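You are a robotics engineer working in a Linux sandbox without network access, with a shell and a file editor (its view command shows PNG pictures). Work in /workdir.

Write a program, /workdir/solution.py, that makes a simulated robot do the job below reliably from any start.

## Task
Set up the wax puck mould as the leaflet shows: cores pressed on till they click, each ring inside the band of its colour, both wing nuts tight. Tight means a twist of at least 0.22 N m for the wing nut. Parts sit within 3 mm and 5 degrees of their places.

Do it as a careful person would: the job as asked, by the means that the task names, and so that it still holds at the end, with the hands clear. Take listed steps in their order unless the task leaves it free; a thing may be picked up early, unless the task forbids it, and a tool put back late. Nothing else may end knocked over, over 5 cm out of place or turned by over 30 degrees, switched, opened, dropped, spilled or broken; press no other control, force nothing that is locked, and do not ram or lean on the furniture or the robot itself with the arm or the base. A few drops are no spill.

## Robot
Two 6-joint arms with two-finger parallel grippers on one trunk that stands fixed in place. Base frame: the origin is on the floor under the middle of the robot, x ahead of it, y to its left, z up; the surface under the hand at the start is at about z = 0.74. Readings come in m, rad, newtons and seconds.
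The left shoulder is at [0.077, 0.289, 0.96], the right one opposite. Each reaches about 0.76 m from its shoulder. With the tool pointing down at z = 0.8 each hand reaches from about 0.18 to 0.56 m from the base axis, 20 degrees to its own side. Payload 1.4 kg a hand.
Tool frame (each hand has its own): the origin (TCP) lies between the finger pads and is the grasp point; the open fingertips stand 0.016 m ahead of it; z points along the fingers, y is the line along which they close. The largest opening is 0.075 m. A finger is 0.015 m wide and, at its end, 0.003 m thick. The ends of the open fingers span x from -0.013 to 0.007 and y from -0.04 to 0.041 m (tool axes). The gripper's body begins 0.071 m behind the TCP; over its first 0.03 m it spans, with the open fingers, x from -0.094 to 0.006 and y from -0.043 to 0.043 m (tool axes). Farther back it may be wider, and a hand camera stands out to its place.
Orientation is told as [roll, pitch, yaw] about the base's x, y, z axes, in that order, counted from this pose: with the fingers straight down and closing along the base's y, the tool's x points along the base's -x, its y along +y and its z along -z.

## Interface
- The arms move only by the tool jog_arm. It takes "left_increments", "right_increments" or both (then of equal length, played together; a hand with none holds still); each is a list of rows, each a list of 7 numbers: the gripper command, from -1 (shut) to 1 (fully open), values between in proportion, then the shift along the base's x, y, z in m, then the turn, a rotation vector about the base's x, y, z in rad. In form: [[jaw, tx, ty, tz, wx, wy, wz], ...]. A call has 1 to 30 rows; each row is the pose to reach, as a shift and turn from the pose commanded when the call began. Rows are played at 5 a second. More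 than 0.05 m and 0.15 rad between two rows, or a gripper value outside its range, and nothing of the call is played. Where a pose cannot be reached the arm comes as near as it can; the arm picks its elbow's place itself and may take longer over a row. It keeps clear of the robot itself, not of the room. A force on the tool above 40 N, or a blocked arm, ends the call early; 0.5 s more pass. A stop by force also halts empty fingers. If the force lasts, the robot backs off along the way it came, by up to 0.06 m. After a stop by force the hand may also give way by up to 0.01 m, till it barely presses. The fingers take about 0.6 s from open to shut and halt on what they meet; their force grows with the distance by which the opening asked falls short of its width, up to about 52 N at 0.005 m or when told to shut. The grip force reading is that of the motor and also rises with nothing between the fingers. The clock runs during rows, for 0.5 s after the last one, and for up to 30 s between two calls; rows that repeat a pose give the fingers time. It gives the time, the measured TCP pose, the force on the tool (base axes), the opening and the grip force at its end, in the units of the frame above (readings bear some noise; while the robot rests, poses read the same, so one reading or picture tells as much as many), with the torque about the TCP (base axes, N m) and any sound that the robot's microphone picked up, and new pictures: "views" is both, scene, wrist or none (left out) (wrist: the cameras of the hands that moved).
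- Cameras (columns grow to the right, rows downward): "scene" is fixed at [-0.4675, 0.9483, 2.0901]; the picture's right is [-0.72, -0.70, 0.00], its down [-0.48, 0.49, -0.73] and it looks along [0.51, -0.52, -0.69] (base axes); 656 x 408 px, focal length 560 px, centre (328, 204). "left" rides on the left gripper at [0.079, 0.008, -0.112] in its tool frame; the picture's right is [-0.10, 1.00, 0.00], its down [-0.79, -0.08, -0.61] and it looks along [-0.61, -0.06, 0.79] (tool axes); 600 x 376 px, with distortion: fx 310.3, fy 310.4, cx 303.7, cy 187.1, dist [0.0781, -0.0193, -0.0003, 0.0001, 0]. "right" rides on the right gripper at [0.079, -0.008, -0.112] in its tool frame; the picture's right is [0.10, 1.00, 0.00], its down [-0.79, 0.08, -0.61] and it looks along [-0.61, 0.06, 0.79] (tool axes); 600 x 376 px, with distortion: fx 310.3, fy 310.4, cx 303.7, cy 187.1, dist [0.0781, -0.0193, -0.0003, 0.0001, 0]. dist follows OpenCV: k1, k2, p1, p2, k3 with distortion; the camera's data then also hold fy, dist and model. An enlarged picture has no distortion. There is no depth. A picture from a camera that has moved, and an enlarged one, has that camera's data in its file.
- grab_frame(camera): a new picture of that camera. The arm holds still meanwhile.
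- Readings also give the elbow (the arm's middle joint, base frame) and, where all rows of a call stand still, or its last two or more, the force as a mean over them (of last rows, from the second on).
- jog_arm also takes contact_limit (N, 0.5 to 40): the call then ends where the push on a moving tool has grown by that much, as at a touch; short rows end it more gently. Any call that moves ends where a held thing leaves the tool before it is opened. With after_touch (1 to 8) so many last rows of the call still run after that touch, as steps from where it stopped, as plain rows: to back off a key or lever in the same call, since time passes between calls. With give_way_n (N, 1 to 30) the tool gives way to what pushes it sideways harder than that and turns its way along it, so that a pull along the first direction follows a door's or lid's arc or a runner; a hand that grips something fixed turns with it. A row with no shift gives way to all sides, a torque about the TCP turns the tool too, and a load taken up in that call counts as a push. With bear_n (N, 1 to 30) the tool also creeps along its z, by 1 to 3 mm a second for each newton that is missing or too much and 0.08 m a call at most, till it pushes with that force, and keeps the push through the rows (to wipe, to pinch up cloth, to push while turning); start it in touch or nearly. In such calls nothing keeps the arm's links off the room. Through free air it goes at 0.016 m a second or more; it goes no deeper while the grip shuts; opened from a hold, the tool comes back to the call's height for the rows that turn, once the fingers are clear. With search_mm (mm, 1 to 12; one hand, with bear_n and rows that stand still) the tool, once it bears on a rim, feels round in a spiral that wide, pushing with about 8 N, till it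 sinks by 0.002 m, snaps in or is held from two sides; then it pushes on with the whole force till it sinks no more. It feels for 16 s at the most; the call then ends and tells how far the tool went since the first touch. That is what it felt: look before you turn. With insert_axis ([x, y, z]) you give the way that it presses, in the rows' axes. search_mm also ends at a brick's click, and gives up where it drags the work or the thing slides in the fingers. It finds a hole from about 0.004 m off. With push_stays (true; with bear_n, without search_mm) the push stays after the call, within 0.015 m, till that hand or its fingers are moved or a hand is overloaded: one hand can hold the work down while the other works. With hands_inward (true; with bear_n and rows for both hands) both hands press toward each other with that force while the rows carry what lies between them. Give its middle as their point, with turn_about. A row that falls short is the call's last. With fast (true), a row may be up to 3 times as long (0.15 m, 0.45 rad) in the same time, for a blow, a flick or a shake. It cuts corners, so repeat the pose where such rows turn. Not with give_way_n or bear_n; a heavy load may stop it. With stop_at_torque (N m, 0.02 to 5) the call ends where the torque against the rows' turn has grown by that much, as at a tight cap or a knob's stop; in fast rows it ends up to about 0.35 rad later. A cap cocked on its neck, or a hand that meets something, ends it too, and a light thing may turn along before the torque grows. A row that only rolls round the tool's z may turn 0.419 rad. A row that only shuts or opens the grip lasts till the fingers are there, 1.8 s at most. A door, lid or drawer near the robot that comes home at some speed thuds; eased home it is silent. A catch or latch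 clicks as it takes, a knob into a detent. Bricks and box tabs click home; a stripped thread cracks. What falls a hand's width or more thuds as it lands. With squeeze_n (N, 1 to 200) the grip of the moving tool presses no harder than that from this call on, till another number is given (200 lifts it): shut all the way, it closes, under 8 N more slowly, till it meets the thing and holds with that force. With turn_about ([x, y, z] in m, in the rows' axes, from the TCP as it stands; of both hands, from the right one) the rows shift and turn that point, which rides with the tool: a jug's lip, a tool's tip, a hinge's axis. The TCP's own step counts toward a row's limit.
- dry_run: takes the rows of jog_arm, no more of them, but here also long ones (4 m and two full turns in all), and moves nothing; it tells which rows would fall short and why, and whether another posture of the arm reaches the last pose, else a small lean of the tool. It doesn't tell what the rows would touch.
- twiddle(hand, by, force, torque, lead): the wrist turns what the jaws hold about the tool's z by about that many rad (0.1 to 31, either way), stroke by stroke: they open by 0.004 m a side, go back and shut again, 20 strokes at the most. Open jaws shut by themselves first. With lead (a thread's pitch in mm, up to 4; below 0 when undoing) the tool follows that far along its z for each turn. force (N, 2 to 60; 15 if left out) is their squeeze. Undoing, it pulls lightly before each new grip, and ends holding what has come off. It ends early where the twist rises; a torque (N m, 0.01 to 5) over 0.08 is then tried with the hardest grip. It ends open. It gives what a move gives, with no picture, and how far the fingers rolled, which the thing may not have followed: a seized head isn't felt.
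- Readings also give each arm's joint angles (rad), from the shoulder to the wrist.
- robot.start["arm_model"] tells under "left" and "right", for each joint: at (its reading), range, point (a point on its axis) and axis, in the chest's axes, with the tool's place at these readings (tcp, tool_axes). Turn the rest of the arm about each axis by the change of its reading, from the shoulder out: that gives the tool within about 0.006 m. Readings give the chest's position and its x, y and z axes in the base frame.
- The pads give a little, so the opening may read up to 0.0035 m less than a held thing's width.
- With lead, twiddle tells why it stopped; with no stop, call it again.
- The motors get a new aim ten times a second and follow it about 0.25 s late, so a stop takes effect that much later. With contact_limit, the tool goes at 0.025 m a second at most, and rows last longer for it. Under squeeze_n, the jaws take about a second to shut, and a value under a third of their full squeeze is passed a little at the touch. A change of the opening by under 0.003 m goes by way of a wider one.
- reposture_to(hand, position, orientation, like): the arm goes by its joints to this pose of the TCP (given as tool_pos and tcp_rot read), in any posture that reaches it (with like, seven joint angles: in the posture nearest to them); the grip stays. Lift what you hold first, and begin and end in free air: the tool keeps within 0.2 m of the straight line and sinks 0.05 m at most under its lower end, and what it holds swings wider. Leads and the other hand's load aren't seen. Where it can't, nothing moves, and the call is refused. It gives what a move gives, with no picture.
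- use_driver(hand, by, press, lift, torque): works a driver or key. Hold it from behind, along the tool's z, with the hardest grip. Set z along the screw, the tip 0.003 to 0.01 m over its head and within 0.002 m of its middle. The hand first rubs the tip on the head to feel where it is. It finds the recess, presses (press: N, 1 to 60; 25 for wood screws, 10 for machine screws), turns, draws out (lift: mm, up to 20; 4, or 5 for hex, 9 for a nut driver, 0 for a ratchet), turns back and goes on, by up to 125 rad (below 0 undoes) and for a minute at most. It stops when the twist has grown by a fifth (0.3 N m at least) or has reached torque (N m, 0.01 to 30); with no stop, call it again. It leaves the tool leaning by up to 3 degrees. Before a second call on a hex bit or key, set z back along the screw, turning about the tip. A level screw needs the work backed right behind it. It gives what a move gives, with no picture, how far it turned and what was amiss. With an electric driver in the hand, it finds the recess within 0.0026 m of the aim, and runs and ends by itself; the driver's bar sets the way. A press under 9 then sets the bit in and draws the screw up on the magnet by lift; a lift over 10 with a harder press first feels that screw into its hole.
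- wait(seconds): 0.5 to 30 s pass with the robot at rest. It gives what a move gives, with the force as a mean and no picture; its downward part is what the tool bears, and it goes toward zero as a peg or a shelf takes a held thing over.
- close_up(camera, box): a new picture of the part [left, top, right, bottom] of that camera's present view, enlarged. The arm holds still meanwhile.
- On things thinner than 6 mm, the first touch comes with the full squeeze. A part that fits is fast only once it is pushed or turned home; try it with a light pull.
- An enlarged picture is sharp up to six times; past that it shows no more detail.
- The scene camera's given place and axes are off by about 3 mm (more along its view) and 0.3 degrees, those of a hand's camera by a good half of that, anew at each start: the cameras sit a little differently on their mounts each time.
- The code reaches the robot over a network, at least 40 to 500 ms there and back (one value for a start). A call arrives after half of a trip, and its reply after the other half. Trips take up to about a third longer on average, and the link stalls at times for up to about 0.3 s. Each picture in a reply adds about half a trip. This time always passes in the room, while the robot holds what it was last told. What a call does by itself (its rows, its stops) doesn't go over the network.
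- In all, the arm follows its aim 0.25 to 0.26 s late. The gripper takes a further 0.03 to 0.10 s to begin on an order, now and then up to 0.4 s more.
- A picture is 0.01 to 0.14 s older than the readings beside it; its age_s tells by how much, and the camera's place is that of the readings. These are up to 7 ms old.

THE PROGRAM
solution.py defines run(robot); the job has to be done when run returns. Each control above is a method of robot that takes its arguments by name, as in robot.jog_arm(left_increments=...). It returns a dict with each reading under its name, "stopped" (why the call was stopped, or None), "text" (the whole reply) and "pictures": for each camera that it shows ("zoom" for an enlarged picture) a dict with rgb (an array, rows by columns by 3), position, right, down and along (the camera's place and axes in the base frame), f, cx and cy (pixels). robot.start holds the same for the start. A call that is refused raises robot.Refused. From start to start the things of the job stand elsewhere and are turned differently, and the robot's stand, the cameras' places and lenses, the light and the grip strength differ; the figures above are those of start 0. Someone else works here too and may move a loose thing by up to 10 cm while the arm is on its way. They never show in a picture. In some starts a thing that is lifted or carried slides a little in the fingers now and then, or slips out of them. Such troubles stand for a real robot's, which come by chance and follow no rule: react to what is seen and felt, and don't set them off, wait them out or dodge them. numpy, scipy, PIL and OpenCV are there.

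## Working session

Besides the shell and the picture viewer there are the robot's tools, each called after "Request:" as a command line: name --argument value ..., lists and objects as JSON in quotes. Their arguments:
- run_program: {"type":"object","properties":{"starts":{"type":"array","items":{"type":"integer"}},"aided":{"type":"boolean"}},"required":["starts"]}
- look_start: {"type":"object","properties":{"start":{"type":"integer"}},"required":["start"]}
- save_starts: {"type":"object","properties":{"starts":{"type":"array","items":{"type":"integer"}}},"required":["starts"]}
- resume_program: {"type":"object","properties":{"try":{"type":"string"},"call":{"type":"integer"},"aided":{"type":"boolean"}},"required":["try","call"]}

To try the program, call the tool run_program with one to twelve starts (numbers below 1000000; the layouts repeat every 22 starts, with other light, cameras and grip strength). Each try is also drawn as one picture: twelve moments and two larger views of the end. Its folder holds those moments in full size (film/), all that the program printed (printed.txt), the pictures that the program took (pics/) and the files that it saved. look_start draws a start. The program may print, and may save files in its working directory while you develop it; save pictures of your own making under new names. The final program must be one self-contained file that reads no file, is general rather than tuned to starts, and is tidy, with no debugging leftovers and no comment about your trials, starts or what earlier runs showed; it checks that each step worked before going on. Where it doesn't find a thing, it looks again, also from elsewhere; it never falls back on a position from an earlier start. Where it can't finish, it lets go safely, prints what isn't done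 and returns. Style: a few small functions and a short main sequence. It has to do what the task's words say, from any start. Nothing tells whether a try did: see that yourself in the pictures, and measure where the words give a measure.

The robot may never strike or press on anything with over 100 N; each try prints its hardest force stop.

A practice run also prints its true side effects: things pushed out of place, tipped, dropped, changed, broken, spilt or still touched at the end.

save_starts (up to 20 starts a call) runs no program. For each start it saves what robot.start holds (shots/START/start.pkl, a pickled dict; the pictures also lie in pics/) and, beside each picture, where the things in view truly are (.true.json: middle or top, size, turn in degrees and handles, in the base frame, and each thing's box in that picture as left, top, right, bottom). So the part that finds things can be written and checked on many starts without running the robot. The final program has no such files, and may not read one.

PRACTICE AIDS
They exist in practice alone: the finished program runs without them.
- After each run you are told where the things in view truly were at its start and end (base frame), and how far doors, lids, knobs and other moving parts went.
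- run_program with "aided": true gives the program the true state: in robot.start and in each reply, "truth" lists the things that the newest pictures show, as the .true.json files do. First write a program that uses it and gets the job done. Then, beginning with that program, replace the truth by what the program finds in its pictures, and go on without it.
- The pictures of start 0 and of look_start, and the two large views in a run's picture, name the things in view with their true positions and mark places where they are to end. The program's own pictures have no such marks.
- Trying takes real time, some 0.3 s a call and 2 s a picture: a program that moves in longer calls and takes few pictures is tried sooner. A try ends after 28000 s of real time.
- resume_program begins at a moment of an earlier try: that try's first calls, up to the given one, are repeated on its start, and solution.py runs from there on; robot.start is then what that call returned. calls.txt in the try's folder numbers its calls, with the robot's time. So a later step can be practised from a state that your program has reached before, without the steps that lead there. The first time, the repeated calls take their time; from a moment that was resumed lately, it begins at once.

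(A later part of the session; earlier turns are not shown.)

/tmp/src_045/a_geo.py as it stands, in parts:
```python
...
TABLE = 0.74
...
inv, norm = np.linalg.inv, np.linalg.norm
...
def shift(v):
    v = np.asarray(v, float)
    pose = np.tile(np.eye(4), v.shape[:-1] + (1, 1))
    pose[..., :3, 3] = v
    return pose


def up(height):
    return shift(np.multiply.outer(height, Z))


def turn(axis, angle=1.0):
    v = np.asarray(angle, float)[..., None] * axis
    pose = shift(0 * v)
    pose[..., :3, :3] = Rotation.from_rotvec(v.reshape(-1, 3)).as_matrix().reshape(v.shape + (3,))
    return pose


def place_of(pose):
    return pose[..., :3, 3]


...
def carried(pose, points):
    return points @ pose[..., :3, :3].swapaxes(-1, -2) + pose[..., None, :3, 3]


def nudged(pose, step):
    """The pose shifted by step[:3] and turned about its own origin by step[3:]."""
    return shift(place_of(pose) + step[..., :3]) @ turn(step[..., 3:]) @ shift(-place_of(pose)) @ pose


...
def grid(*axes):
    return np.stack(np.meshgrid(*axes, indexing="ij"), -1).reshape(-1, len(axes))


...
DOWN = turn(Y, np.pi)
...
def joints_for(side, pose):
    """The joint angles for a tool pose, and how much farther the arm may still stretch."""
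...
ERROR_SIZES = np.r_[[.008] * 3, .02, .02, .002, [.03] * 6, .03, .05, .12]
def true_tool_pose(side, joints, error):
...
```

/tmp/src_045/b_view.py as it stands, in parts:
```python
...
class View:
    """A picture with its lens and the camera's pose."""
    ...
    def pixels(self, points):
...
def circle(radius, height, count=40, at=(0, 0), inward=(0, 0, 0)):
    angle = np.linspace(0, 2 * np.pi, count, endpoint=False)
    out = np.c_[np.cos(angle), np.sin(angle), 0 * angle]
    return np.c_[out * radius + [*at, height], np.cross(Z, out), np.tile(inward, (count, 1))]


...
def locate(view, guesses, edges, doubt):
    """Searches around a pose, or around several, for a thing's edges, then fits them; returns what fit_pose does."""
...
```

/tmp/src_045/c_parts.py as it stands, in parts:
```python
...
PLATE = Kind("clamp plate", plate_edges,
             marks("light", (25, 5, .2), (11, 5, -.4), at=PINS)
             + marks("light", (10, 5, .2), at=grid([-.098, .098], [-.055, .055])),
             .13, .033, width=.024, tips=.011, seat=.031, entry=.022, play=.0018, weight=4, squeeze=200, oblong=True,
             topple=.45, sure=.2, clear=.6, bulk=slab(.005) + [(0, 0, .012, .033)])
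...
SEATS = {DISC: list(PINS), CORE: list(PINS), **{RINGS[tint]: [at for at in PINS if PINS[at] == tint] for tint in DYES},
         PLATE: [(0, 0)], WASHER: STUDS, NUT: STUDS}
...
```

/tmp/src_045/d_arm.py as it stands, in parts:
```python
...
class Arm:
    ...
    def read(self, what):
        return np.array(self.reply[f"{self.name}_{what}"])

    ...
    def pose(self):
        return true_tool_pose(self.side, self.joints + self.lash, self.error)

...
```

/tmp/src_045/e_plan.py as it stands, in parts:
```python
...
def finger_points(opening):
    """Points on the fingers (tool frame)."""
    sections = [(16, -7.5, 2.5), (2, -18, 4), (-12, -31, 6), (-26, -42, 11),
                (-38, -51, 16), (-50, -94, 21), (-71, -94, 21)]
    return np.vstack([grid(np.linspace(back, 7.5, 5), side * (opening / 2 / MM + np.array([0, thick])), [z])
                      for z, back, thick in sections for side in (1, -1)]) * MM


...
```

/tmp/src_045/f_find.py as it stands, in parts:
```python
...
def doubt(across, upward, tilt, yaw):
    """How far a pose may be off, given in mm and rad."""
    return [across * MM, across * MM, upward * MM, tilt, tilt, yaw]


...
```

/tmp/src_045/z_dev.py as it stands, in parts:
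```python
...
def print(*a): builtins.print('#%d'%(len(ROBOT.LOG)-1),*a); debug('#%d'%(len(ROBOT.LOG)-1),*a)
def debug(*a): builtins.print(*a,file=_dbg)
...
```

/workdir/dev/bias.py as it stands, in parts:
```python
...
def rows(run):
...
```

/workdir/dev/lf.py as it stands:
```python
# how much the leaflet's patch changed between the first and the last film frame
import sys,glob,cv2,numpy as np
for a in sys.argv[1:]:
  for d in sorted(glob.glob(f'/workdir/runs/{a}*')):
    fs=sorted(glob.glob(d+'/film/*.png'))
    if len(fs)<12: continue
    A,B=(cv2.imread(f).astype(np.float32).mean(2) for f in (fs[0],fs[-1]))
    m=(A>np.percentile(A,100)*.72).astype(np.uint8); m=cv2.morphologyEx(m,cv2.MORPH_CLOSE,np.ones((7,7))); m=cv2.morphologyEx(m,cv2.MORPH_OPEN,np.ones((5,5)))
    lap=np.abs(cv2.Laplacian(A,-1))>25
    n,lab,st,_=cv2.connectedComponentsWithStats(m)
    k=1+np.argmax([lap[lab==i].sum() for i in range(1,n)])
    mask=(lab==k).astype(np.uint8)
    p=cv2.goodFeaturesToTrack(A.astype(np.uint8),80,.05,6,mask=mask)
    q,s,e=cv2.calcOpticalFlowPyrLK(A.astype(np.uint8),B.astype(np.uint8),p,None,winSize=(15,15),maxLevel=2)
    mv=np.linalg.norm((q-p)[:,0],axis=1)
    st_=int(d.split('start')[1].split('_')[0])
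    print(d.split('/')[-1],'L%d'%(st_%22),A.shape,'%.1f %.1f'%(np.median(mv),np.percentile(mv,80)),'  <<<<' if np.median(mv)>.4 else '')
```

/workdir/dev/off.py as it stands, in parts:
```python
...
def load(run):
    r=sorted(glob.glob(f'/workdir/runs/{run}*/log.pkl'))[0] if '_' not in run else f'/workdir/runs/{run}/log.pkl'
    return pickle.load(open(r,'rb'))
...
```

```bash
cd /workdir/dev; python3 lf.py 036 037 038 039 040 041 043 044 045 > /tmp/lf.txt; wc -l /tmp/lf.txt; grep "<<<" /tmp/lf.txt; head -3 /tmp/lf.txt; ls ../shots | head -50 | tr '\n' ' '; python3 -c "
import json
t=json.load(open('/workdir/shots/3/pics/000_scene.true.json')) if __import__('os').path.exists('/workdir/shots/3/pics/000_scene.true.json') else None
print(t if not isinstance(t,list) else [x.get('name') for x in t])
"; ls ../shots/3 ../shots/3/pics
```

```text
91 /tmp/lf.txt
036_start25 L3 (400, 640) 34.1 59.9   <<<<
039_start223 L3 (400, 640) 70.2 120.5   <<<<
041_start267 L3 (400, 640) 48.2 145.3   <<<<
045_start355 L3 (400, 640) 41.9 102.8   <<<<
036_start23 L1 (400, 640) 0.0 0.0 
036_start24 L2 (400, 640) 0.0 0.0 
036_start25 L3 (400, 640) 34.1 59.9   <<<<
0 1 10 11 12 13 14 15 16 17 18 19 2 20 21 3 4 5 6 7 8 9 {'time_s': 0.0, 'things': [{'name': 'mould base', 'centre': [0.455, -0.094, 0.773], 'size': [0.23, 0.152, 0.067], 'yaw': -178.0, 'tilt': 0, 'foot_top_z': [0.74, 0.807], 'box': [323, 168, 414, 229]}, {'name': 'stamp disc', 'centre': [0.366, 0.294, 0.762], 'size': [0.047, 0.047, 0.009], 'yaw': -87.0, 'tilt': 0, 'foot_top_z': [0.758, 0.767], 'box': [350, 313, 374, 334]}, {'name': 'mould ring', 'centre': [0.533, 0.29, 0.755], 'size': [0.056, 0.056, 0.031], 'yaw': -118.0, 'tilt': 0, 'foot_top_z': [0.74, 0.771], 'box': [274, 286, 301, 316]}, {'name': 'stamp disc', 'centre': [0.369, 0.228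, 0.762], 'size': [0.047, 0.047, 0.009], 'yaw': -87.0, 'tilt': 0, 'foot_top_z': [0.758, 0.767], 'box': [359, 288, 381, 309]}, {'name': 'mould ring', 'centre': [0.567, 0.153, 0.755], 'size': [0.056, 0.056, 0.031], 'yaw': -171.0, 'tilt': 0, 'foot_top_z': [0.74, 0.771], 'box': [285, 238, 310, 265]}, {'name': 'stamp disc', 'centre': [0.372, 0.162, 0.762], 'size': [0.047, 0.047, 0.009], 'yaw': -87.0, 'tilt': 0, 'foot_top_z': [0.758, 0.767], 'box': [367, 266, 389, 285]}, {'name': 'mould ring', 'centre': [0.462, 0.383, 0.755], 'size': [0.056, 0.056, 0.031], 'yaw': -71.0, 'tilt': 0, 'foot_top_z': [0.74, 0.771], 'box': [287, 331, 316, 363]}, {'name': 'stamp disc', 'centre': [0.375, 0.096, 0.762], 'size': [0.047, 0.047, 0.009], 'yaw': -87.0, 'tilt': 0, 'foot_top_z': [0.758, 0.767], 'box': [374, 245, 395, 263]}, {'name': 'mould ring', 'centre': [0.709, 0.25, 0.755], 'size': [0.056, 0.056, 0.031], 'yaw': -117.0, 'tilt': 0, 'foot_top_z': [0.74, 0.771], 'box': [209, 252, 236, 279]}, {'name': 'clamp plate', 'centre': [0.681, -0.409, 0.756], 'size': [0.224, 0.14, 0.033], 'yaw': 176.0, 'tilt': 0, 'foot_top_z': [0.74, 0.773], 'box': [316, 97, 369, 138]}, {'name': 'thick washer', 'centre': [0.291, -0.227, 0.742], 'size': [0.022, 0.022, 0.005], 'yaw': -141.0, 'tilt': 0, 'foot_top_z': [0.74, 0.745], 'box': [444, 178, 453, 184]}, {'name': 'thick washer', 'centre': [0.347, -0.367, 0.742], 'size': [0.022, 0.022, 0.005], 'yaw': -141.0, 'tilt': 0, 'foot_top_z': [0.74, 0.745], 'box': [435, 143, 443, 149]}, {'name': 'mould core', 'centre': [0.576, -0.289, 0.76], 'size': [0.015, 0.015, 0.04], 'yaw': 84.0, 'tilt': 0, 'foot_top_z': [0.74, 0.78], 'box': [351, 133, 357, 147]}, {'name': 'mould core', 'centre': [0.449, -0.473, 0.76], 'size': [0.015, 0.015, 0.04], 'yaw': -128.0, 'tilt': 0, 'foot_top_z': [0.74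, 0.78]}, {'name': 'mould core', 'centre': [0.491, -0.499, 0.76], 'size': [0.015, 0.015, 0.04], 'yaw': -172.0, 'tilt': 0, 'foot_top_z': [0.74, 0.78]}, {'name': 'mould core', 'centre': [0.466, -0.293, 0.76], 'size': [0.015, 0.015, 0.04], 'yaw': 144.0, 'tilt': 0, 'foot_top_z': [0.74, 0.78], 'box': [389, 140, 395, 149]}]}
../shots/3:
pics
start.pkl

../shots/3/pics:
000_left.json
000_left.png
000_left.true.json
000_right.json
000_right.png
000_right.true.json
000_scene.json
000_scene.png
000_scene.true.json
```

```bash
cd /workdir/dev; cat > lf2.py <<'E'
import pickle,cv2,numpy as np
np.set_printoptions(precision=3,suppress=True,linewidth=200)
ims=[]
for s in range(22):
    p=pickle.load(open(f'../shots/{s}/start.pkl','rb'))['pictures']['scene']
    im=p['rgb'][...,::-1].copy(); cv2.putText(im,str(s),(103,44),0,.8,(0,255,255),2)
    ims.append(cv2.resize(im[20:400,100:560],(276,228),interpolation=cv2.INTER_AREA))
while len(ims)%5: ims.append(ims[0]*0)
cv2.imwrite('/tmp/a.png',np.vstack([np.hstack(ims[i:i+5]) for i in range(0,len(ims),5)]))
E
python3 lf2.py
```

```text
(no output)
```

View /tmp/a.png

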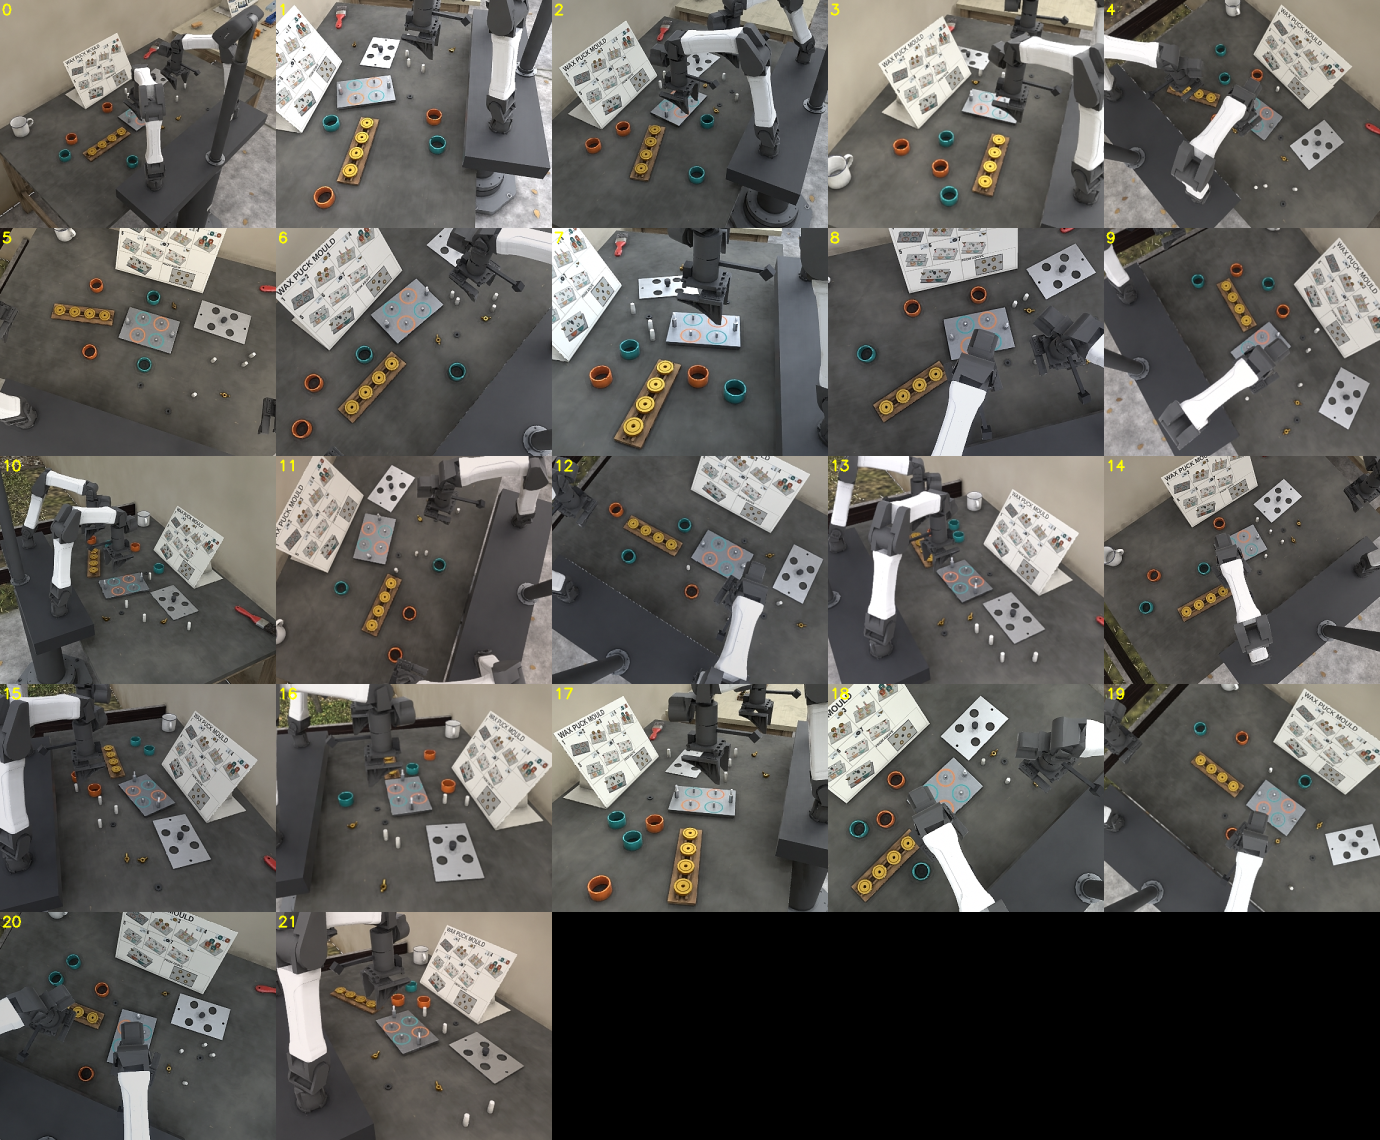

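```bash
cd /workdir/dev; cat > lf3.py <<'E'
import pickle,glob
exec(''.join(open(f).read() for f in sorted(glob.glob('/workdir/src/[a-b]_*.py'))))
np.set_printoptions(precision=3,suppress=True,linewidth=200)
P=[pickle.load(open(f'../shots/{s}/start.pkl','rb'))['pictures']['scene'] for s in range(22)]
V=[View(p) for p in P]
def ray(v,px): return v.pose[:3,:3]@np.r_[(np.array(px)-v.centre)/v.focal,1]
def quad(s):
    A=P[s]['rgb'].mean(2).astype(np.float32)
    m=(A>np.percentile(A,99)*.8).astype(np.uint8); m=cv2.morphologyEx(m,cv2.MORPH_CLOSE,np.ones((3,3)))
    c=max(cv2.findContours(m,cv2.RETR_EXTERNAL,cv2.CHAIN_APPROX_NONE)[0],key=cv2.contourArea)
    return cv2.approxPolyDP(cv2.convexHull(c),6,True)[:,0]
for s in (20,0,2,3,17,4): print(s,quad(s).tolist())
R=3; q=quad(R).astype(float); v=V[R]; eye=place_of(v.pose)
hit=np.array([eye+ray(v,p)*(TABLE-eye[2])/ray(v,p)[2] for p in q]); print(hit)
o=np.argsort(hit[:,0]); low=sorted(o[:2],key=lambda i:hit[i,1]); top=sorted(o[2:],key=lambda i:hit[i,1])
def corners(a): 
    x,y,yaw,w,d,h=a
    return carried(shift([x,y,TABLE])@turn(Z,yaw),np.array([[0,-w,0],[0,w,0],[d,-w,h],[d,w,h]]))
a=least_squares(lambda a:(v.pixels(corners(a))-q[low+top]).ravel(),[.7,0,0,.18,.1,.2]); print(a.x,a.fun); a=a.x
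W,H=720,500; T=np.float32([[W,H],[0,H],[W,0],[0,0]])
def face(s,b,m=0): return cv2.warpPerspective(cv2.cvtColor(P[s]['rgb'],cv2.COLOR_RGB2GRAY),cv2.getPerspectiveTransform(np.float32(V[s].pixels(corners(b))),T+m),(W+2*m,H+2*m),flags=cv2.INTER_CUBIC)
sift=cv2.SIFT_create(); k0,d0=sift.detectAndCompute(face(R,a),None); out={}
for s in range(22):
    k1,d1=sift.detectAndCompute(face(s,a,700),None)
    M=[m for m,n in cv2.BFMatcher().knnMatch(d0,d1,k=2) if m.distance<.8*n.distance]
    p0=np.array([k0[m.queryIdx].pt for m in M]); p1=np.array([k1[m.trainIdx].pt for m in M])
    ok=cv2.findHomography(p0,p1,cv2.RANSAC,5)[1][:,0]>0
    px=cv2.perspectiveTransform(p1[ok][None],cv2.getPerspectiveTransform(T+700,np.float32(V[s].pixels(corners(a)))))[0]
    u,t=1-2*p0[ok,0]/W,1-p0[ok,1]/H; loc=np.c_[t*a[4],u*a[3],t*a[5]]
    f=least_squares(lambda b:(V[s].pixels(carried(shift([*b[:2],TABLE])@turn(Z,b[2]),loc))-px).ravel(),a[:3],loss='soft_l1')
    out[s]=np.r_[f.x,a[3:]]; print(s,ok.sum(),f.x,f.fun.std().round(2))
pickle.dump(out,open('leaflets.pkl','wb'))
E
python3 lf3.py
```

```text
20 [[308, 0], [364, 0], [496, 54], [438, 156], [293, 95]]
0 [[655, 20], [655, 57], [554, 148], [511, 128], [520, 88], [596, 2]]
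2 [[223, 54], [274, 146], [183, 234], [111, 133]]
3 [[291, 47], [366, 109], [368, 121], [251, 233], [184, 126]]
17 [[219, 40], [277, 140], [189, 224], [102, 102]]
4 [[395, 28], [512, 130], [443, 199], [350, 109]]
[[ 0.976 -0.77   0.74 ]
 [ 0.601 -0.481  0.74 ]
 [ 0.575 -0.422  0.74 ]
 [ 0.7    0.124  0.74 ]
 [ 1.083 -0.206  0.74 ]]Traceback (most recent call last):
  File "/workdir/dev/lf3.py", line 19, in <module>
    a=least_squares(lambda a:(v.pixels(corners(a))-q[low+top]).ravel(),[.7,0,0,.18,.1,.2]); print(a.x,a.fun); a=a.x
    return func(*args, **kwargs)
    vector_fun = VectorFunction(
        fun_wrapped,
    ...<6 lines>...
        workers=workers
    )
    self._update_fun()
    ~~~~~~~~~~~~~~~~^^
    self.f = self.fun_wrapped(xp_copy(self.x))
             ~~~~~~~~~~~~~~~~^^^^^^^^^^^^^^^^^
    return np.atleast_1d(self.fun(x))
                         ~~~~~~~~^^^
    return self.f(x, *self.args, **self.kwargs)
           ~~~~~~^^^^^^^^^^^^^^^^^^^^^^^^^^^^^^
  File "/workdir/dev/lf3.py", line 19, in <lambda>
    a=least_squares(lambda a:(v.pixels(corners(a))-q[low+top]).ravel(),[.7,0,0,.18,.1,.2]); print(a.x,a.fun); a=a.x
                              ~~~~~~~~~~~~~~~~~~~~^~~~~~~~~~~
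ValueError: operands could not be broadcast together with shapes (4,2) (5,2) 
```

```bash
cd /workdir/dev; sed -i 's/^R=3;/R=17;/; /^for s in (20,0/d' lf3.py; python3 lf3.py
```

```text
[[ 1.346 -0.804  0.74 ]
 [ 0.736 -0.065  0.74 ]
 [ 0.753  0.346  0.74 ]
 [ 1.368 -0.109  0.74 ]]
[ 0.744  0.14  -0.038  0.207  0.15   0.255] [ 0.11  -0.41  -0.126  0.375 -0.146  0.467  0.147 -0.404]
0 151 [ 0.765 -0.087  0.004] 0.35
1 266 [ 0.745  0.133 -0.033] 0.45
2 375 [ 0.71   0.173 -0.085] 0.28
3 170 [ 0.666 -0.083 -0.198] 0.38
4 254 [ 0.717 -0.157 -0.063] 0.54
5 182 [ 0.791  0.037 -0.008] 0.38
6 291 [ 0.677 -0.011  0.035] 0.64
7 317 [ 0.762 -0.104 -0.038] 1.06
8 173 [ 0.733  0.054 -0.01 ] 0.57
9 226 [ 0.734 -0.211 -0.037] 0.44
10 145 [ 0.766 -0.079  0.008] 0.59
11 283 [ 0.794 -0.039 -0.039] 0.46
12 235 [ 0.749 -0.037  0.001] 0.65
13 164 [ 0.725 -0.046  0.04 ] 0.47
14 253 [ 0.747 -0.027 -0.065] 0.54
15 196 [ 0.704 -0.004  0.094] 0.51
16 146 [ 0.747 -0.059  0.044] 0.61
17 2451 [ 0.744  0.14  -0.038] 0.01
18 270 [0.727 0.171 0.034] 0.71
19 232 [ 0.8   -0.182 -0.   ] 0.51
20 226 [ 0.742 -0.105 -0.035] 0.77
21 210 [0.716 0.067 0.04 ] 0.36
```

```bash
cd /workdir/dev; cat > lf4.py <<'E'
# least distance of the fingers and what they hold from the leaflet, per logged run
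import pickle,glob,sys
exec(''.join(open(f).read() for f in sorted(glob.glob('/workdir/src/[a-e]_*.py'))))
np.set_printoptions(precision=3,suppress=True,linewidth=200)
LF=pickle.load(open('leaflets.pkl','rb')); K={k.name:k for k in SEATS}
def dist(pts,lay):
    x,y,yaw,w,d,h=LF[lay]; p=carried(inv(shift([x,y,TABLE])@turn(Z,yaw)),pts)
    f=((abs(p[...,0]-d)-d)*h+p[...,2]*d)/np.hypot(d,h); s=abs(p[...,1])-w
    return np.where((f>0)&(s>0),np.hypot(f,s),np.maximum(f,s))
def shape(k):
    if k is PLATE: return grid(np.linspace(-.112,.112,23),np.linspace(-.07,.07,15),[0])
    return circle(k.radius,0)[:,:3]
if __name__=='__main__':
  for d in sorted(sum((glob.glob(f'../runs/{r}_*') for r in sys.argv[1:]),[]),key=lambda d:int(d.split('start')[1])%22):
    try: L=pickle.load(open(d+'/log.pkl','rb'))
    except: continue
    lay=int(d.split('start')[1])%22; err={'left':0*ERROR_SIZES,'right':0*ERROR_SIZES}; last=L[0][2]; hold={}; best={}
    for i,(n,kw,r) in enumerate(L):
        nt=r.get('note',{})
        if 'error' in nt: err[nt['arm']]=nt['error']
        if nt.get('kind') in K: hold[nt['arm']]=(K[nt['kind']],inv(nt['tool'])@nt['fit'])
        if n!='jog_arm': continue
        a='left' if 'left_increments' in kw else 'right'; side=1 if a=='left' else -1; rows=np.array(kw[a+'_increments'])
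        p0=shift(last[f'{a}_tool_pos'])@turn(Rotation.from_euler('xyz',last[f'{a}_tcp_rot']).as_rotvec())@DOWN; last=r
        T=true_tool_pose(side,joints_for(side,nudged(p0,rows[:,1:]))[0],err[a])
        items=[('fingers',finger_points((rows[0,0]+1)*.0375))]
        if rows[0,0]==-1 and a in hold: items.append((hold[a][0].name.split()[-1],carried(hold[a][1],shape(hold[a][0]))))
        for nm,pts in items:
            D=dist(carried(T,pts),lay).min(1); c=(round(D.min()*1000),i,round(min(D[0],D[-1])*1000))
            best[nm]=min(best.get(nm,c),c)
    print('L%d'%lay,d[8:],*['%s %d#%d(%d)'%(k,*v) for k,v in best.items() if v[0]<60 or k=='plate'])
E
python3 lf4.py 038 039 040 043 044
```

```text
L0 038_start220 plate 52#360(53)
L0 040_start242 plate 52#384(54)
L1 039_start221 plate 42#435(42) nut 52#638(52)
L1 040_start243 plate 47#387(47) nut 49#596(49)
L1 043_start287 plate 46#384(46) nut 50#656(50)
L1 044_start331 plate 46#406(46) nut 52#913(52)
L2 039_start222 fingers 39#211(39) core 28#211(28) ring 52#334(52) plate 91#415(109)
L2 040_start244 fingers 38#220(38) core 28#218(28) ring 53#313(53) plate 91#388(108)
L3 039_start223 fingers 26#343(65) core 40#177(40) plate -57#352(21) nut 42#411(42)
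L4 039_start224 fingers 44#156(44) core 36#162(36) ring 43#256(43) plate 52#393(100)
L5 038_start225 ring 36#379(36) plate 37#431(38)
L5 039_start247 plate 36#423(36)
L5 043_start291 plate 39#446(40)
L5 043_start313 plate 34#544(35)
L5 044_start335 plate 38#406(38)
L6 038_start226 fingers 54#117(54) disc 46#115(47) ring 43#365(43) plate 23#383(72)
L6 043_start292 fingers 56#96(56) disc 46#94(48) ring 43#351(43) plate 21#375(72)
L6 044_start336 fingers 57#378(57) disc 47#110(49) ring 44#376(44) plate 24#395(73)
L7 039_start227 plate 65#380(66)
L8 039_start228 fingers 37#348(37) ring 16#311(16) plate 42#476(53)
L9 039_start229 fingers 31#149(31) core 19#147(19) plate 34#358(48)
L9 040_start251 fingers 29#167(29) core 18#169(18) plate 35#429(35)
L10 038_start230 plate 83#353(85)
L11 039_start231 plate 16#387(16)
L11 040_start253 plate 16#365(16)
L11 043_start275 plate 17#450(18)
L11 044_start341 plate 19#420(19)
L12 039_start232 plate 54#428(116)
L12 043_start276 fingers 31#415(32) plate 53#393(113) washer 32#419(32)
L13 038_start233 plate 81#421(83)
L13 043_start277 plate 83#409(84)
L14 038_start234 fingers 58#264(58) ring 50#267(50) plate 69#378(70)
L14 044_start344 ring 52#294(52) plate 69#459(69)
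L15 038_start235 plate 54#359(56)
L15 040_start257 plate 57#376(59)
L15 044_start345 plate 52#427(54)
L16 039_start236 fingers 39#150(39) core 31#152(31) ring 43#243(43) plate 78#349(80)
L16 044_start346 fingers 47#160(47) core 28#164(28) ring 44#322(44) plate 80#419(80)
L17 038_start237 fingers 52#224(52) core 41#224(41) plate 84#424(84)
L17 040_start259 fingers 48#187(48) core 37#185(37) plate 83#425(83)
L17 044_start347 fingers 52#177(52) core 41#177(41) plate 83#377(83)
L18 038_start238 fingers 59#231(59) ring 46#233(46) plate 81#372(84)
L18 044_start348 fingers 58#241(58) ring 45#245(45) plate 60#355(61)
L19 038_start239 fingers 59#356(59) ring 46#358(46) plate 111#415(159)
L19 043_start283 fingers 58#416(58) ring 45#418(45) plate 110#444(161)
L19 044_start349 ring 46#315(46) plate 111#374(162)
L20 039_start240 fingers 47#411(47) plate 35#346(36) nut 50#413(50)
L20 043_start284 fingers 46#422(46) plate 34#359(36) nut 50#424(50)
L21 038_start241 fingers 34#356(34) ring 24#292(24) plate 43#340(43) washer 36#360(36)
L21 040_start263 fingers 31#385(31) ring 26#318(26) plate 44#371(44) washer 37#399(37)
L21 043_start285 fingers 33#392(33) ring 25#320(25) plate 43#370(43) washer 37#395(37)
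```

```bash
cd /workdir; cat > solution.py <<'E'
def run(robot):
    print(robot.start["text"][:900])
    r = robot.grab_frame(camera="right")
    print([(t["name"], t["centre"], t.get("tilt")) for t in r.get("truth", []) if "washer" in t["name"] or "plate" in t["name"]])
    r = robot.grab_frame(camera="scene")
    print([(t["name"], t["centre"], t.get("tilt")) for t in r.get("truth", []) if "washer" in t["name"] or "plate" in t["name"]])
E
```

```text
(no output)
```

Request:
resume_program --try "045_start355" --call 389 --aided true

```text
start 355: the program ran to its end; ended at 691 s after 2 calls; force stops 0; side effects: mould washer is still touched; picture: runs/046_start355/film.png
truly, at the start (base frame, m): mould base middle [0.455, -0.094, 0.773], turned -178.0 degrees; stamp disc middle [0.366, 0.294, 0.762], turned -87.0 degrees; mould ring middle [0.533, 0.29, 0.755], turned -118.0 degrees; stamp disc middle [0.369, 0.228, 0.762], turned -87.0 degrees; mould ring middle [0.567, 0.153, 0.755], turned -171.0 degrees; stamp disc middle [0.372, 0.162, 0.762], turned -87.0 degrees; mould ring middle [0.462, 0.383, 0.755], turned -71.0 degrees; stamp disc middle [0.375, 0.096, 0.762], turned -87.0 degrees; mould ring middle [0.709, 0.25, 0.755], turned -117.0 degrees; clamp plate middle [0.681, -0.409, 0.756], turned 176.0 degrees; thick washer middle [0.291, -0.227, 0.742], turned -141.0 degrees; thick washer middle [0.347, -0.367, 0.742], turned -141.0 degrees; mould core middle [0.576, -0.289, 0.76], turned 84.0 degrees; mould core middle [0.449, -0.473, 0.76], turned -128.0 degrees; mould core middle [0.491, -0.499, 0.76], turned -172.0 degrees; mould core middle [0.466, -0.293, 0.76], turned 144.0 degrees
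truly, at the end (base frame, m): mould base middle [0.455, -0.094, 0.773], turned -178.0 degrees; stamp disc middle [0.413, -0.055, 0.758], turned -141.0 degrees; mould ring middle [0.415, -0.135, 0.769], turned -174.0 degrees; stamp disc middle [0.495, -0.053, 0.758], turned -80.0 degrees; mould ring middle [0.497, -0.132, 0.769], turned 164.0 degrees; stamp disc middle [0.497, -0.133, 0.758], turned -127.0 degrees; mould ring middle [0.413, -0.055, 0.769], turned -139.0 degrees; stamp disc middle [0.415, -0.135, 0.758], turned -129.0 degrees; mould ring middle [0.494, -0.052, 0.769], turned -147.0 degrees; clamp plate middle [0.456, -0.093, 0.801], turned -178.0 degrees; thick washer middle [0.357, -0.096, 0.794], turned -94.0 degrees; thick washer middle [0.52, -0.043, 0.792], turned 165.0 degrees; mould core middle [0.495, -0.053, 0.783], turned 111.0 degrees; mould core middle [0.413, -0.055, 0.783], turned -66.0 degrees; mould core middle [0.497, -0.133, 0.783], turned -124.0 degrees; mould core middle [0.415, -0.135, 0.783], turned 171.0 degrees
clock: 689.8
left_tool_pos: [0.2283, 0.4712, 0.9988]
left_tcp_rot: [-0.004, -0.021, 0.732]
left_wrist_force: [0.5, -0.2, 0.5]
left_torque: [0.02, -0.02, 0.01]
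left_finger_gap: 0.0679
left_grip_force: 0.0
left_joint angles: [-0.787, 0.028, 0.0, 1.719, 1.375, 1.566, -0.056]
left_elbow: [0.0825, 0.3226, 1.2241]
right_tool_pos: [0.3586, -0.091, 0.8065]
right_tcp_rot: [-0.025, -0.011, 0.632]
right_wrist_force: [-0.7, -0.3, 1.8]
right_torque: [0.0, 0.05, 0.0]
right_finger_gap: 0.0207
right_grip_force: 25.9
right_joint angles: [0.623, 0.67, 0.0, 1.635, 0.826, 1.595, -0.009]
right_elbow: [0.2092, -0.1914, 1.167]
right joints allow a turn about the tool's z of: [2.094, -2.094]
chest position: [-0.0001, -0.0001, 0.96]
chest axes: [[1.0, 0.0, 0.0], [0.0, 1.0, 0.0], [0.0, 0.0, 1.0]]
[('clamp plate', [0.454, -0.095, 0.801], 0), ('thick washer', [0.357, -0.096, 0.793], 0), ('thick washer', [0.553, -0.092, 0.792], 0)]
[('clamp plate', [0.456, -0.093, 0.801], 0), ('thick washer', [0.357, -0.096, 0.794], 0), ('thick washer', [0.52, -0.044, 0.793], 3)]
```

Request:
resume_program --try "045_start355" --call 390 --aided true

```text
start 355: the program ran to its end; ended at 691 s after 2 calls; force stops 1, the hardest at 40 N; side effects: mould washer is still touched; picture: runs/047_start355/film.png
truly, at the start (base frame, m): mould base middle [0.455, -0.094, 0.773], turned -178.0 degrees; stamp disc middle [0.366, 0.294, 0.762], turned -87.0 degrees; mould ring middle [0.533, 0.29, 0.755], turned -118.0 degrees; stamp disc middle [0.369, 0.228, 0.762], turned -87.0 degrees; mould ring middle [0.567, 0.153, 0.755], turned -171.0 degrees; stamp disc middle [0.372, 0.162, 0.762], turned -87.0 degrees; mould ring middle [0.462, 0.383, 0.755], turned -71.0 degrees; stamp disc middle [0.375, 0.096, 0.762], turned -87.0 degrees; mould ring middle [0.709, 0.25, 0.755], turned -117.0 degrees; clamp plate middle [0.681, -0.409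, 0.756], turned 176.0 degrees; thick washer middle [0.291, -0.227, 0.742], turned -141.0 degrees; thick washer middle [0.347, -0.367, 0.742], turned -141.0 degrees; mould core middle [0.576, -0.289, 0.76], turned 84.0 degrees; mould core middle [0.449, -0.473, 0.76], turned -128.0 degrees; mould core middle [0.491, -0.499, 0.76], turned -172.0 degrees; mould core middle [0.466, -0.293, 0.76], turned 144.0 degrees
truly, at the end (base frame, m): mould base middle [0.455, -0.094, 0.773], turned -178.0 degrees; stamp disc middle [0.413, -0.055, 0.758], turned -141.0 degrees; mould ring middle [0.415, -0.135, 0.769], turned -174.0 degrees; stamp disc middle [0.495, -0.053, 0.758], turned -80.0 degrees; mould ring middle [0.497, -0.132, 0.769], turned 164.0 degrees; stamp disc middle [0.497, -0.133, 0.758], turned -127.0 degrees; mould ring middle [0.413, -0.055, 0.769], turned -139.0 degrees; stamp disc middle [0.415, -0.135, 0.758], turned -129.0 degrees; mould ring middle [0.494, -0.052, 0.769], turned -147.0 degrees; clamp plate middle [0.456, -0.093, 0.801], turned -178.0 degrees; thick washer middle [0.357, -0.096, 0.794], turned -94.0 degrees; thick washer middle [0.52, -0.043, 0.792], turned 165.0 degrees; mould core middle [0.495, -0.053, 0.783], turned 111.0 degrees; mould core middle [0.413, -0.055, 0.783], turned -66.0 degrees; mould core middle [0.497, -0.133, 0.783], turned -124.0 degrees; mould core middle [0.415, -0.135, 0.783], turned 171.0 degrees
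clock: 690.7
left_tool_pos: [0.2285, 0.4711, 0.9988]
left_tcp_rot: [-0.004, -0.021, 0.73]
left_wrist_force: [0.5, -0.2, 0.6]
left_torque: [0.02, -0.02, 0.01]
left_finger_gap: 0.0679
left_grip_force: 0.0
left_joint angles: [-0.785, 0.028, 0.0, 1.719, 1.374, 1.566, -0.056]
left_elbow: [0.0825, 0.3226, 1.2241]
right_tool_pos: [0.3589, -0.0908, 0.8083]
right_tcp_rot: [-0.025, -0.012, 0.632]
right_wrist_force: [-0.4, 0.0, 0.7]
right_torque: [0.0, 0.06, 0.0]
right_finger_gap: 0.0207
right_grip_force: 25.9
right_joint angles: [0.623, 0.667, 0.0, 1.634, 0.829, 1.593, -0.009]
right_elbow: [0.2092, -0.1914, 1.168]
right joints allow a turn about the tool's z of: [2.094, -2.094]
chest position: [-0.0001, -0.0001, 0.96]
chest axes: [[1.0, 0.0, 0.0], [0.0, 1.0, 0.0], [0.0, 0.0, 1.0]]
stops so far: 1, the hardest at 40 N
stopped in row 1 (right hand): the force on the tool passed its limit at 40 N (th
[('clamp plate', [0.456, -0.093, 0.801], 0), ('thick washer', [0.357, -0.096, 0.794], 0), ('thick washer', [0.52, -0.043, 0.792], 0)]
[('clamp plate', [0.456, -0.093, 0.801], 0), ('thick washer', [0.357, -0.096, 0.794], 0), ('thick washer', [0.52, -0.043, 0.792], 0)]
```

```bash
cd /workdir; cp /tmp/final_045.py solution.py; ls runs | tail -4
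```

```text
045_start361
045_start362
046_start355
047_start355
```

```bash
cd /workdir/dev; cat > /tmp/q17.py <<'E'
import re,glob,sys,numpy as np,collections
S=[];M=[]
for d in sorted(sum((glob.glob(f'../runs/{r}_*') for r in sys.argv[1:]),[])):
    try: t=open(d+'/debug.txt').read()
    except: continue
    for blk in re.split(r'^(?=MOVE|TIGHTEN)',t,flags=re.M)[1:]:
        h=blk.split('\n')[0]
        if not h.startswith('MOVE core'):
            for x in re.findall(r'#\d+ heard .*',blk): print(d[8:],h[:30],x)
        else:
            x=re.findall(r'heard (.*)',blk)
            if x not in(['snap'],['snap','pop'],[]): print(d[8:],h,x)
        if h.startswith('MOVE wing'):
            s=re.findall(r'#(\d+) see stud (\S+)',blk)
            if s: S.append((float(s[0][1]),d[8:],s[0][0]))
print(len(S),sorted(S)[:8])
E
python3 /tmp/q17.py 036 037 038 039 040 043 044
```

```text
036_start25 MOVE core right (-0.041, 0.04) cost 0.1 lean 0.00 [ 0.462 -0.291  0.742] #195 ['snap', 'pop', 'snap']
036_start45 MOVE core left (-0.041, 0.04) cost 0.4 lean 0.28 [ 0.364 -0.058  0.739] #261 ['snap', 'pop', 'snap']
036_start64 MOVE core right (-0.041, -0.04) cost 0.0 lean 0.00 [ 0.456 -0.329  0.742] #212 ['snap', 'pop', 'snap']
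037_start143 MOVE core right (0.041, 0.04) cost 1.3 lean 0.70 [ 0.44  -0.052  0.74 ] #217 ['snap', 'pop', 'snap']
037_start34 MOVE core right (-0.041, 0.04) cost 0.3 lean 0.14 [ 0.472 -0.266  0.744] #247 ['snap', 'pop', 'snap']
037_start38 MOVE disc left (0.041, 0.04) c #144 heard thud
037_start38 MOVE core right (0.041, -0.04) cost 2.5 lean 0.84 [ 0.704 -0.125  0.741] #195 ['snap', 'pop', 'snap']
038_start220 MOVE core right (-0.041, 0.04) cost 0.1 lean 0.00 [ 0.413 -0.289  0.742] #216 ['snap', 'pop', 'snap']
038_start234 MOVE core left (0.041, -0.04) cost 0.7 lean 0.42 [ 0.39  -0.14   0.741] #210 ['snap', 'pop', 'snap']
038_start237 MOVE core right (-0.041, -0.04) cost 0.8 lean 0.49 [ 0.39  -0.192  0.744] #242 ['snap', 'pop', 'snap']
038_start241 MOVE core right (-0.041, 0.04) cost 0.1 lean 0.00 [ 0.412 -0.482  0.74 ] #220 ['snap', 'pop', 'snap']
039_start222 MOVE core left (-0.041, -0.04) cost 1.7 lean 0.70 [0.634 0.026 0.738] #169 ['snap', 'pop', 'snap']
039_start229 MOVE core right (0.041, -0.04) cost 1.9 lean 0.77 [ 0.705 -0.246  0.742] #140 ['snap', 'pop', 'snap']
039_start231 MOVE core right (0.041, 0.04) cost 1.3 lean 0.70 [ 0.442 -0.051  0.738] #224 ['snap', 'pop', 'snap']
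039_start247 MOVE core right (0.041, 0.04) cost 0.7 lean 0.49 [ 0.559 -0.446  0.741] #217 ['snap', 'pop', 'snap']
040_start242 MOVE core right (-0.041, -0.04) cost 0.5 lean 0.35 [ 0.52  -0.099  0.763] #202 ['snap', 'pop', 'snap']
040_start244 MOVE core left (0.041, -0.04) cost 0.5 lean 0.35 [0.529 0.065 0.764] #183 ['snap', 'pop', 'snap']
040_start263 MOVE core right (-0.041, 0.04) cost 0.1 lean 0.00 [ 0.414 -0.483  0.742] #228 ['snap', 'pop', 'snap']
043_start277 MOVE core left (0.041, -0.04) cost 0.7 lean 0.49 [0.531 0.004 0.763] #187 ['snap', 'pop', 'snap']
043_start285 MOVE core right (0.041, -0.04) cost 1.3 lean 0.63 [0.589 0.013 0.741] #141 ['snap', 'pop', 'snap']
044_start331 MOVE core left (0.041, 0.04) cost 0.7 lean 0.49 [0.556 0.074 0.763] #220 ['snap', 'pop', 'snap']
044_start345 MOVE disc left (0.041, -0.04)  #84 heard thud
044_start345 MOVE wing nut right (-0.098, 0 #532 heard thud
044_start346 MOVE core left (0.041, -0.04) cost 0.7 lean 0.49 [0.526 0.02  0.764] #231 ['snap', 'pop', 'snap']
044_start347 MOVE core right (0.041, -0.04) cost 2.1 lean 0.81 [ 0.683 -0.084  0.74 ] #166 ['snap', 'pop', 'snap', 'pop', 'snap']
044_start349 MOVE core right (0.041, -0.04) cost 2.6 lean 0.77 [ 0.659 -0.044  0.739] #162 ['snap', 'pop', 'snap']
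141 [(0.57, '036_start26', '483'), (0.57, '044_start347', '452'), (0.58, '037_start34', '502'), (0.58, '039_start229', '429'), (0.59, '040_start259', '502'), (0.59, '043_start277', '505'), (0.6, '037_start143', '527'), (0.6, '039_start224', '513')]
```

```bash
cd /workdir/dev; cat > /tmp/q18.py <<'E'
import pickle,glob,sys,re
exec(''.join(open(f).read() for f in sorted(glob.glob('/workdir/src/[a-f]_*.py'))))
S=[]
for d in sorted(sum((glob.glob(f'../runs/{r}_*') for r in sys.argv[1:]),[])):
    t=open(d+'/debug.txt').read(); L=pickle.load(open(d+'/log.pkl','rb'))
    for blk in re.split(r'^(?=MOVE|TIGHTEN)',t,flags=re.M)[1:]:
        if blk.startswith('MOVE washer'):
            for i in re.findall(r'#(\d+) see stud',blk):
                r=L[int(i)][2]; n=r['note']; p=list(r['pics'].values())[0]
                v=View({**p,'rgb':cv2.imdecode(p['rgb'],1)}); v.pose=n['pose']
                S.append(round(float(locate(v,n['guess']@up(-.017),washer_edges,doubt(1.2,.2,.001,.001))[1]),2))
print(len(S),sorted(S)[-12:])
E
python3 /tmp/q18.py 039 040 043 044
```

```text
80 [0.21, 0.21, 0.22, 0.22, 0.22, 0.22, 0.23, 0.24, 0.24, 0.25, 0.25, 0.25]
```

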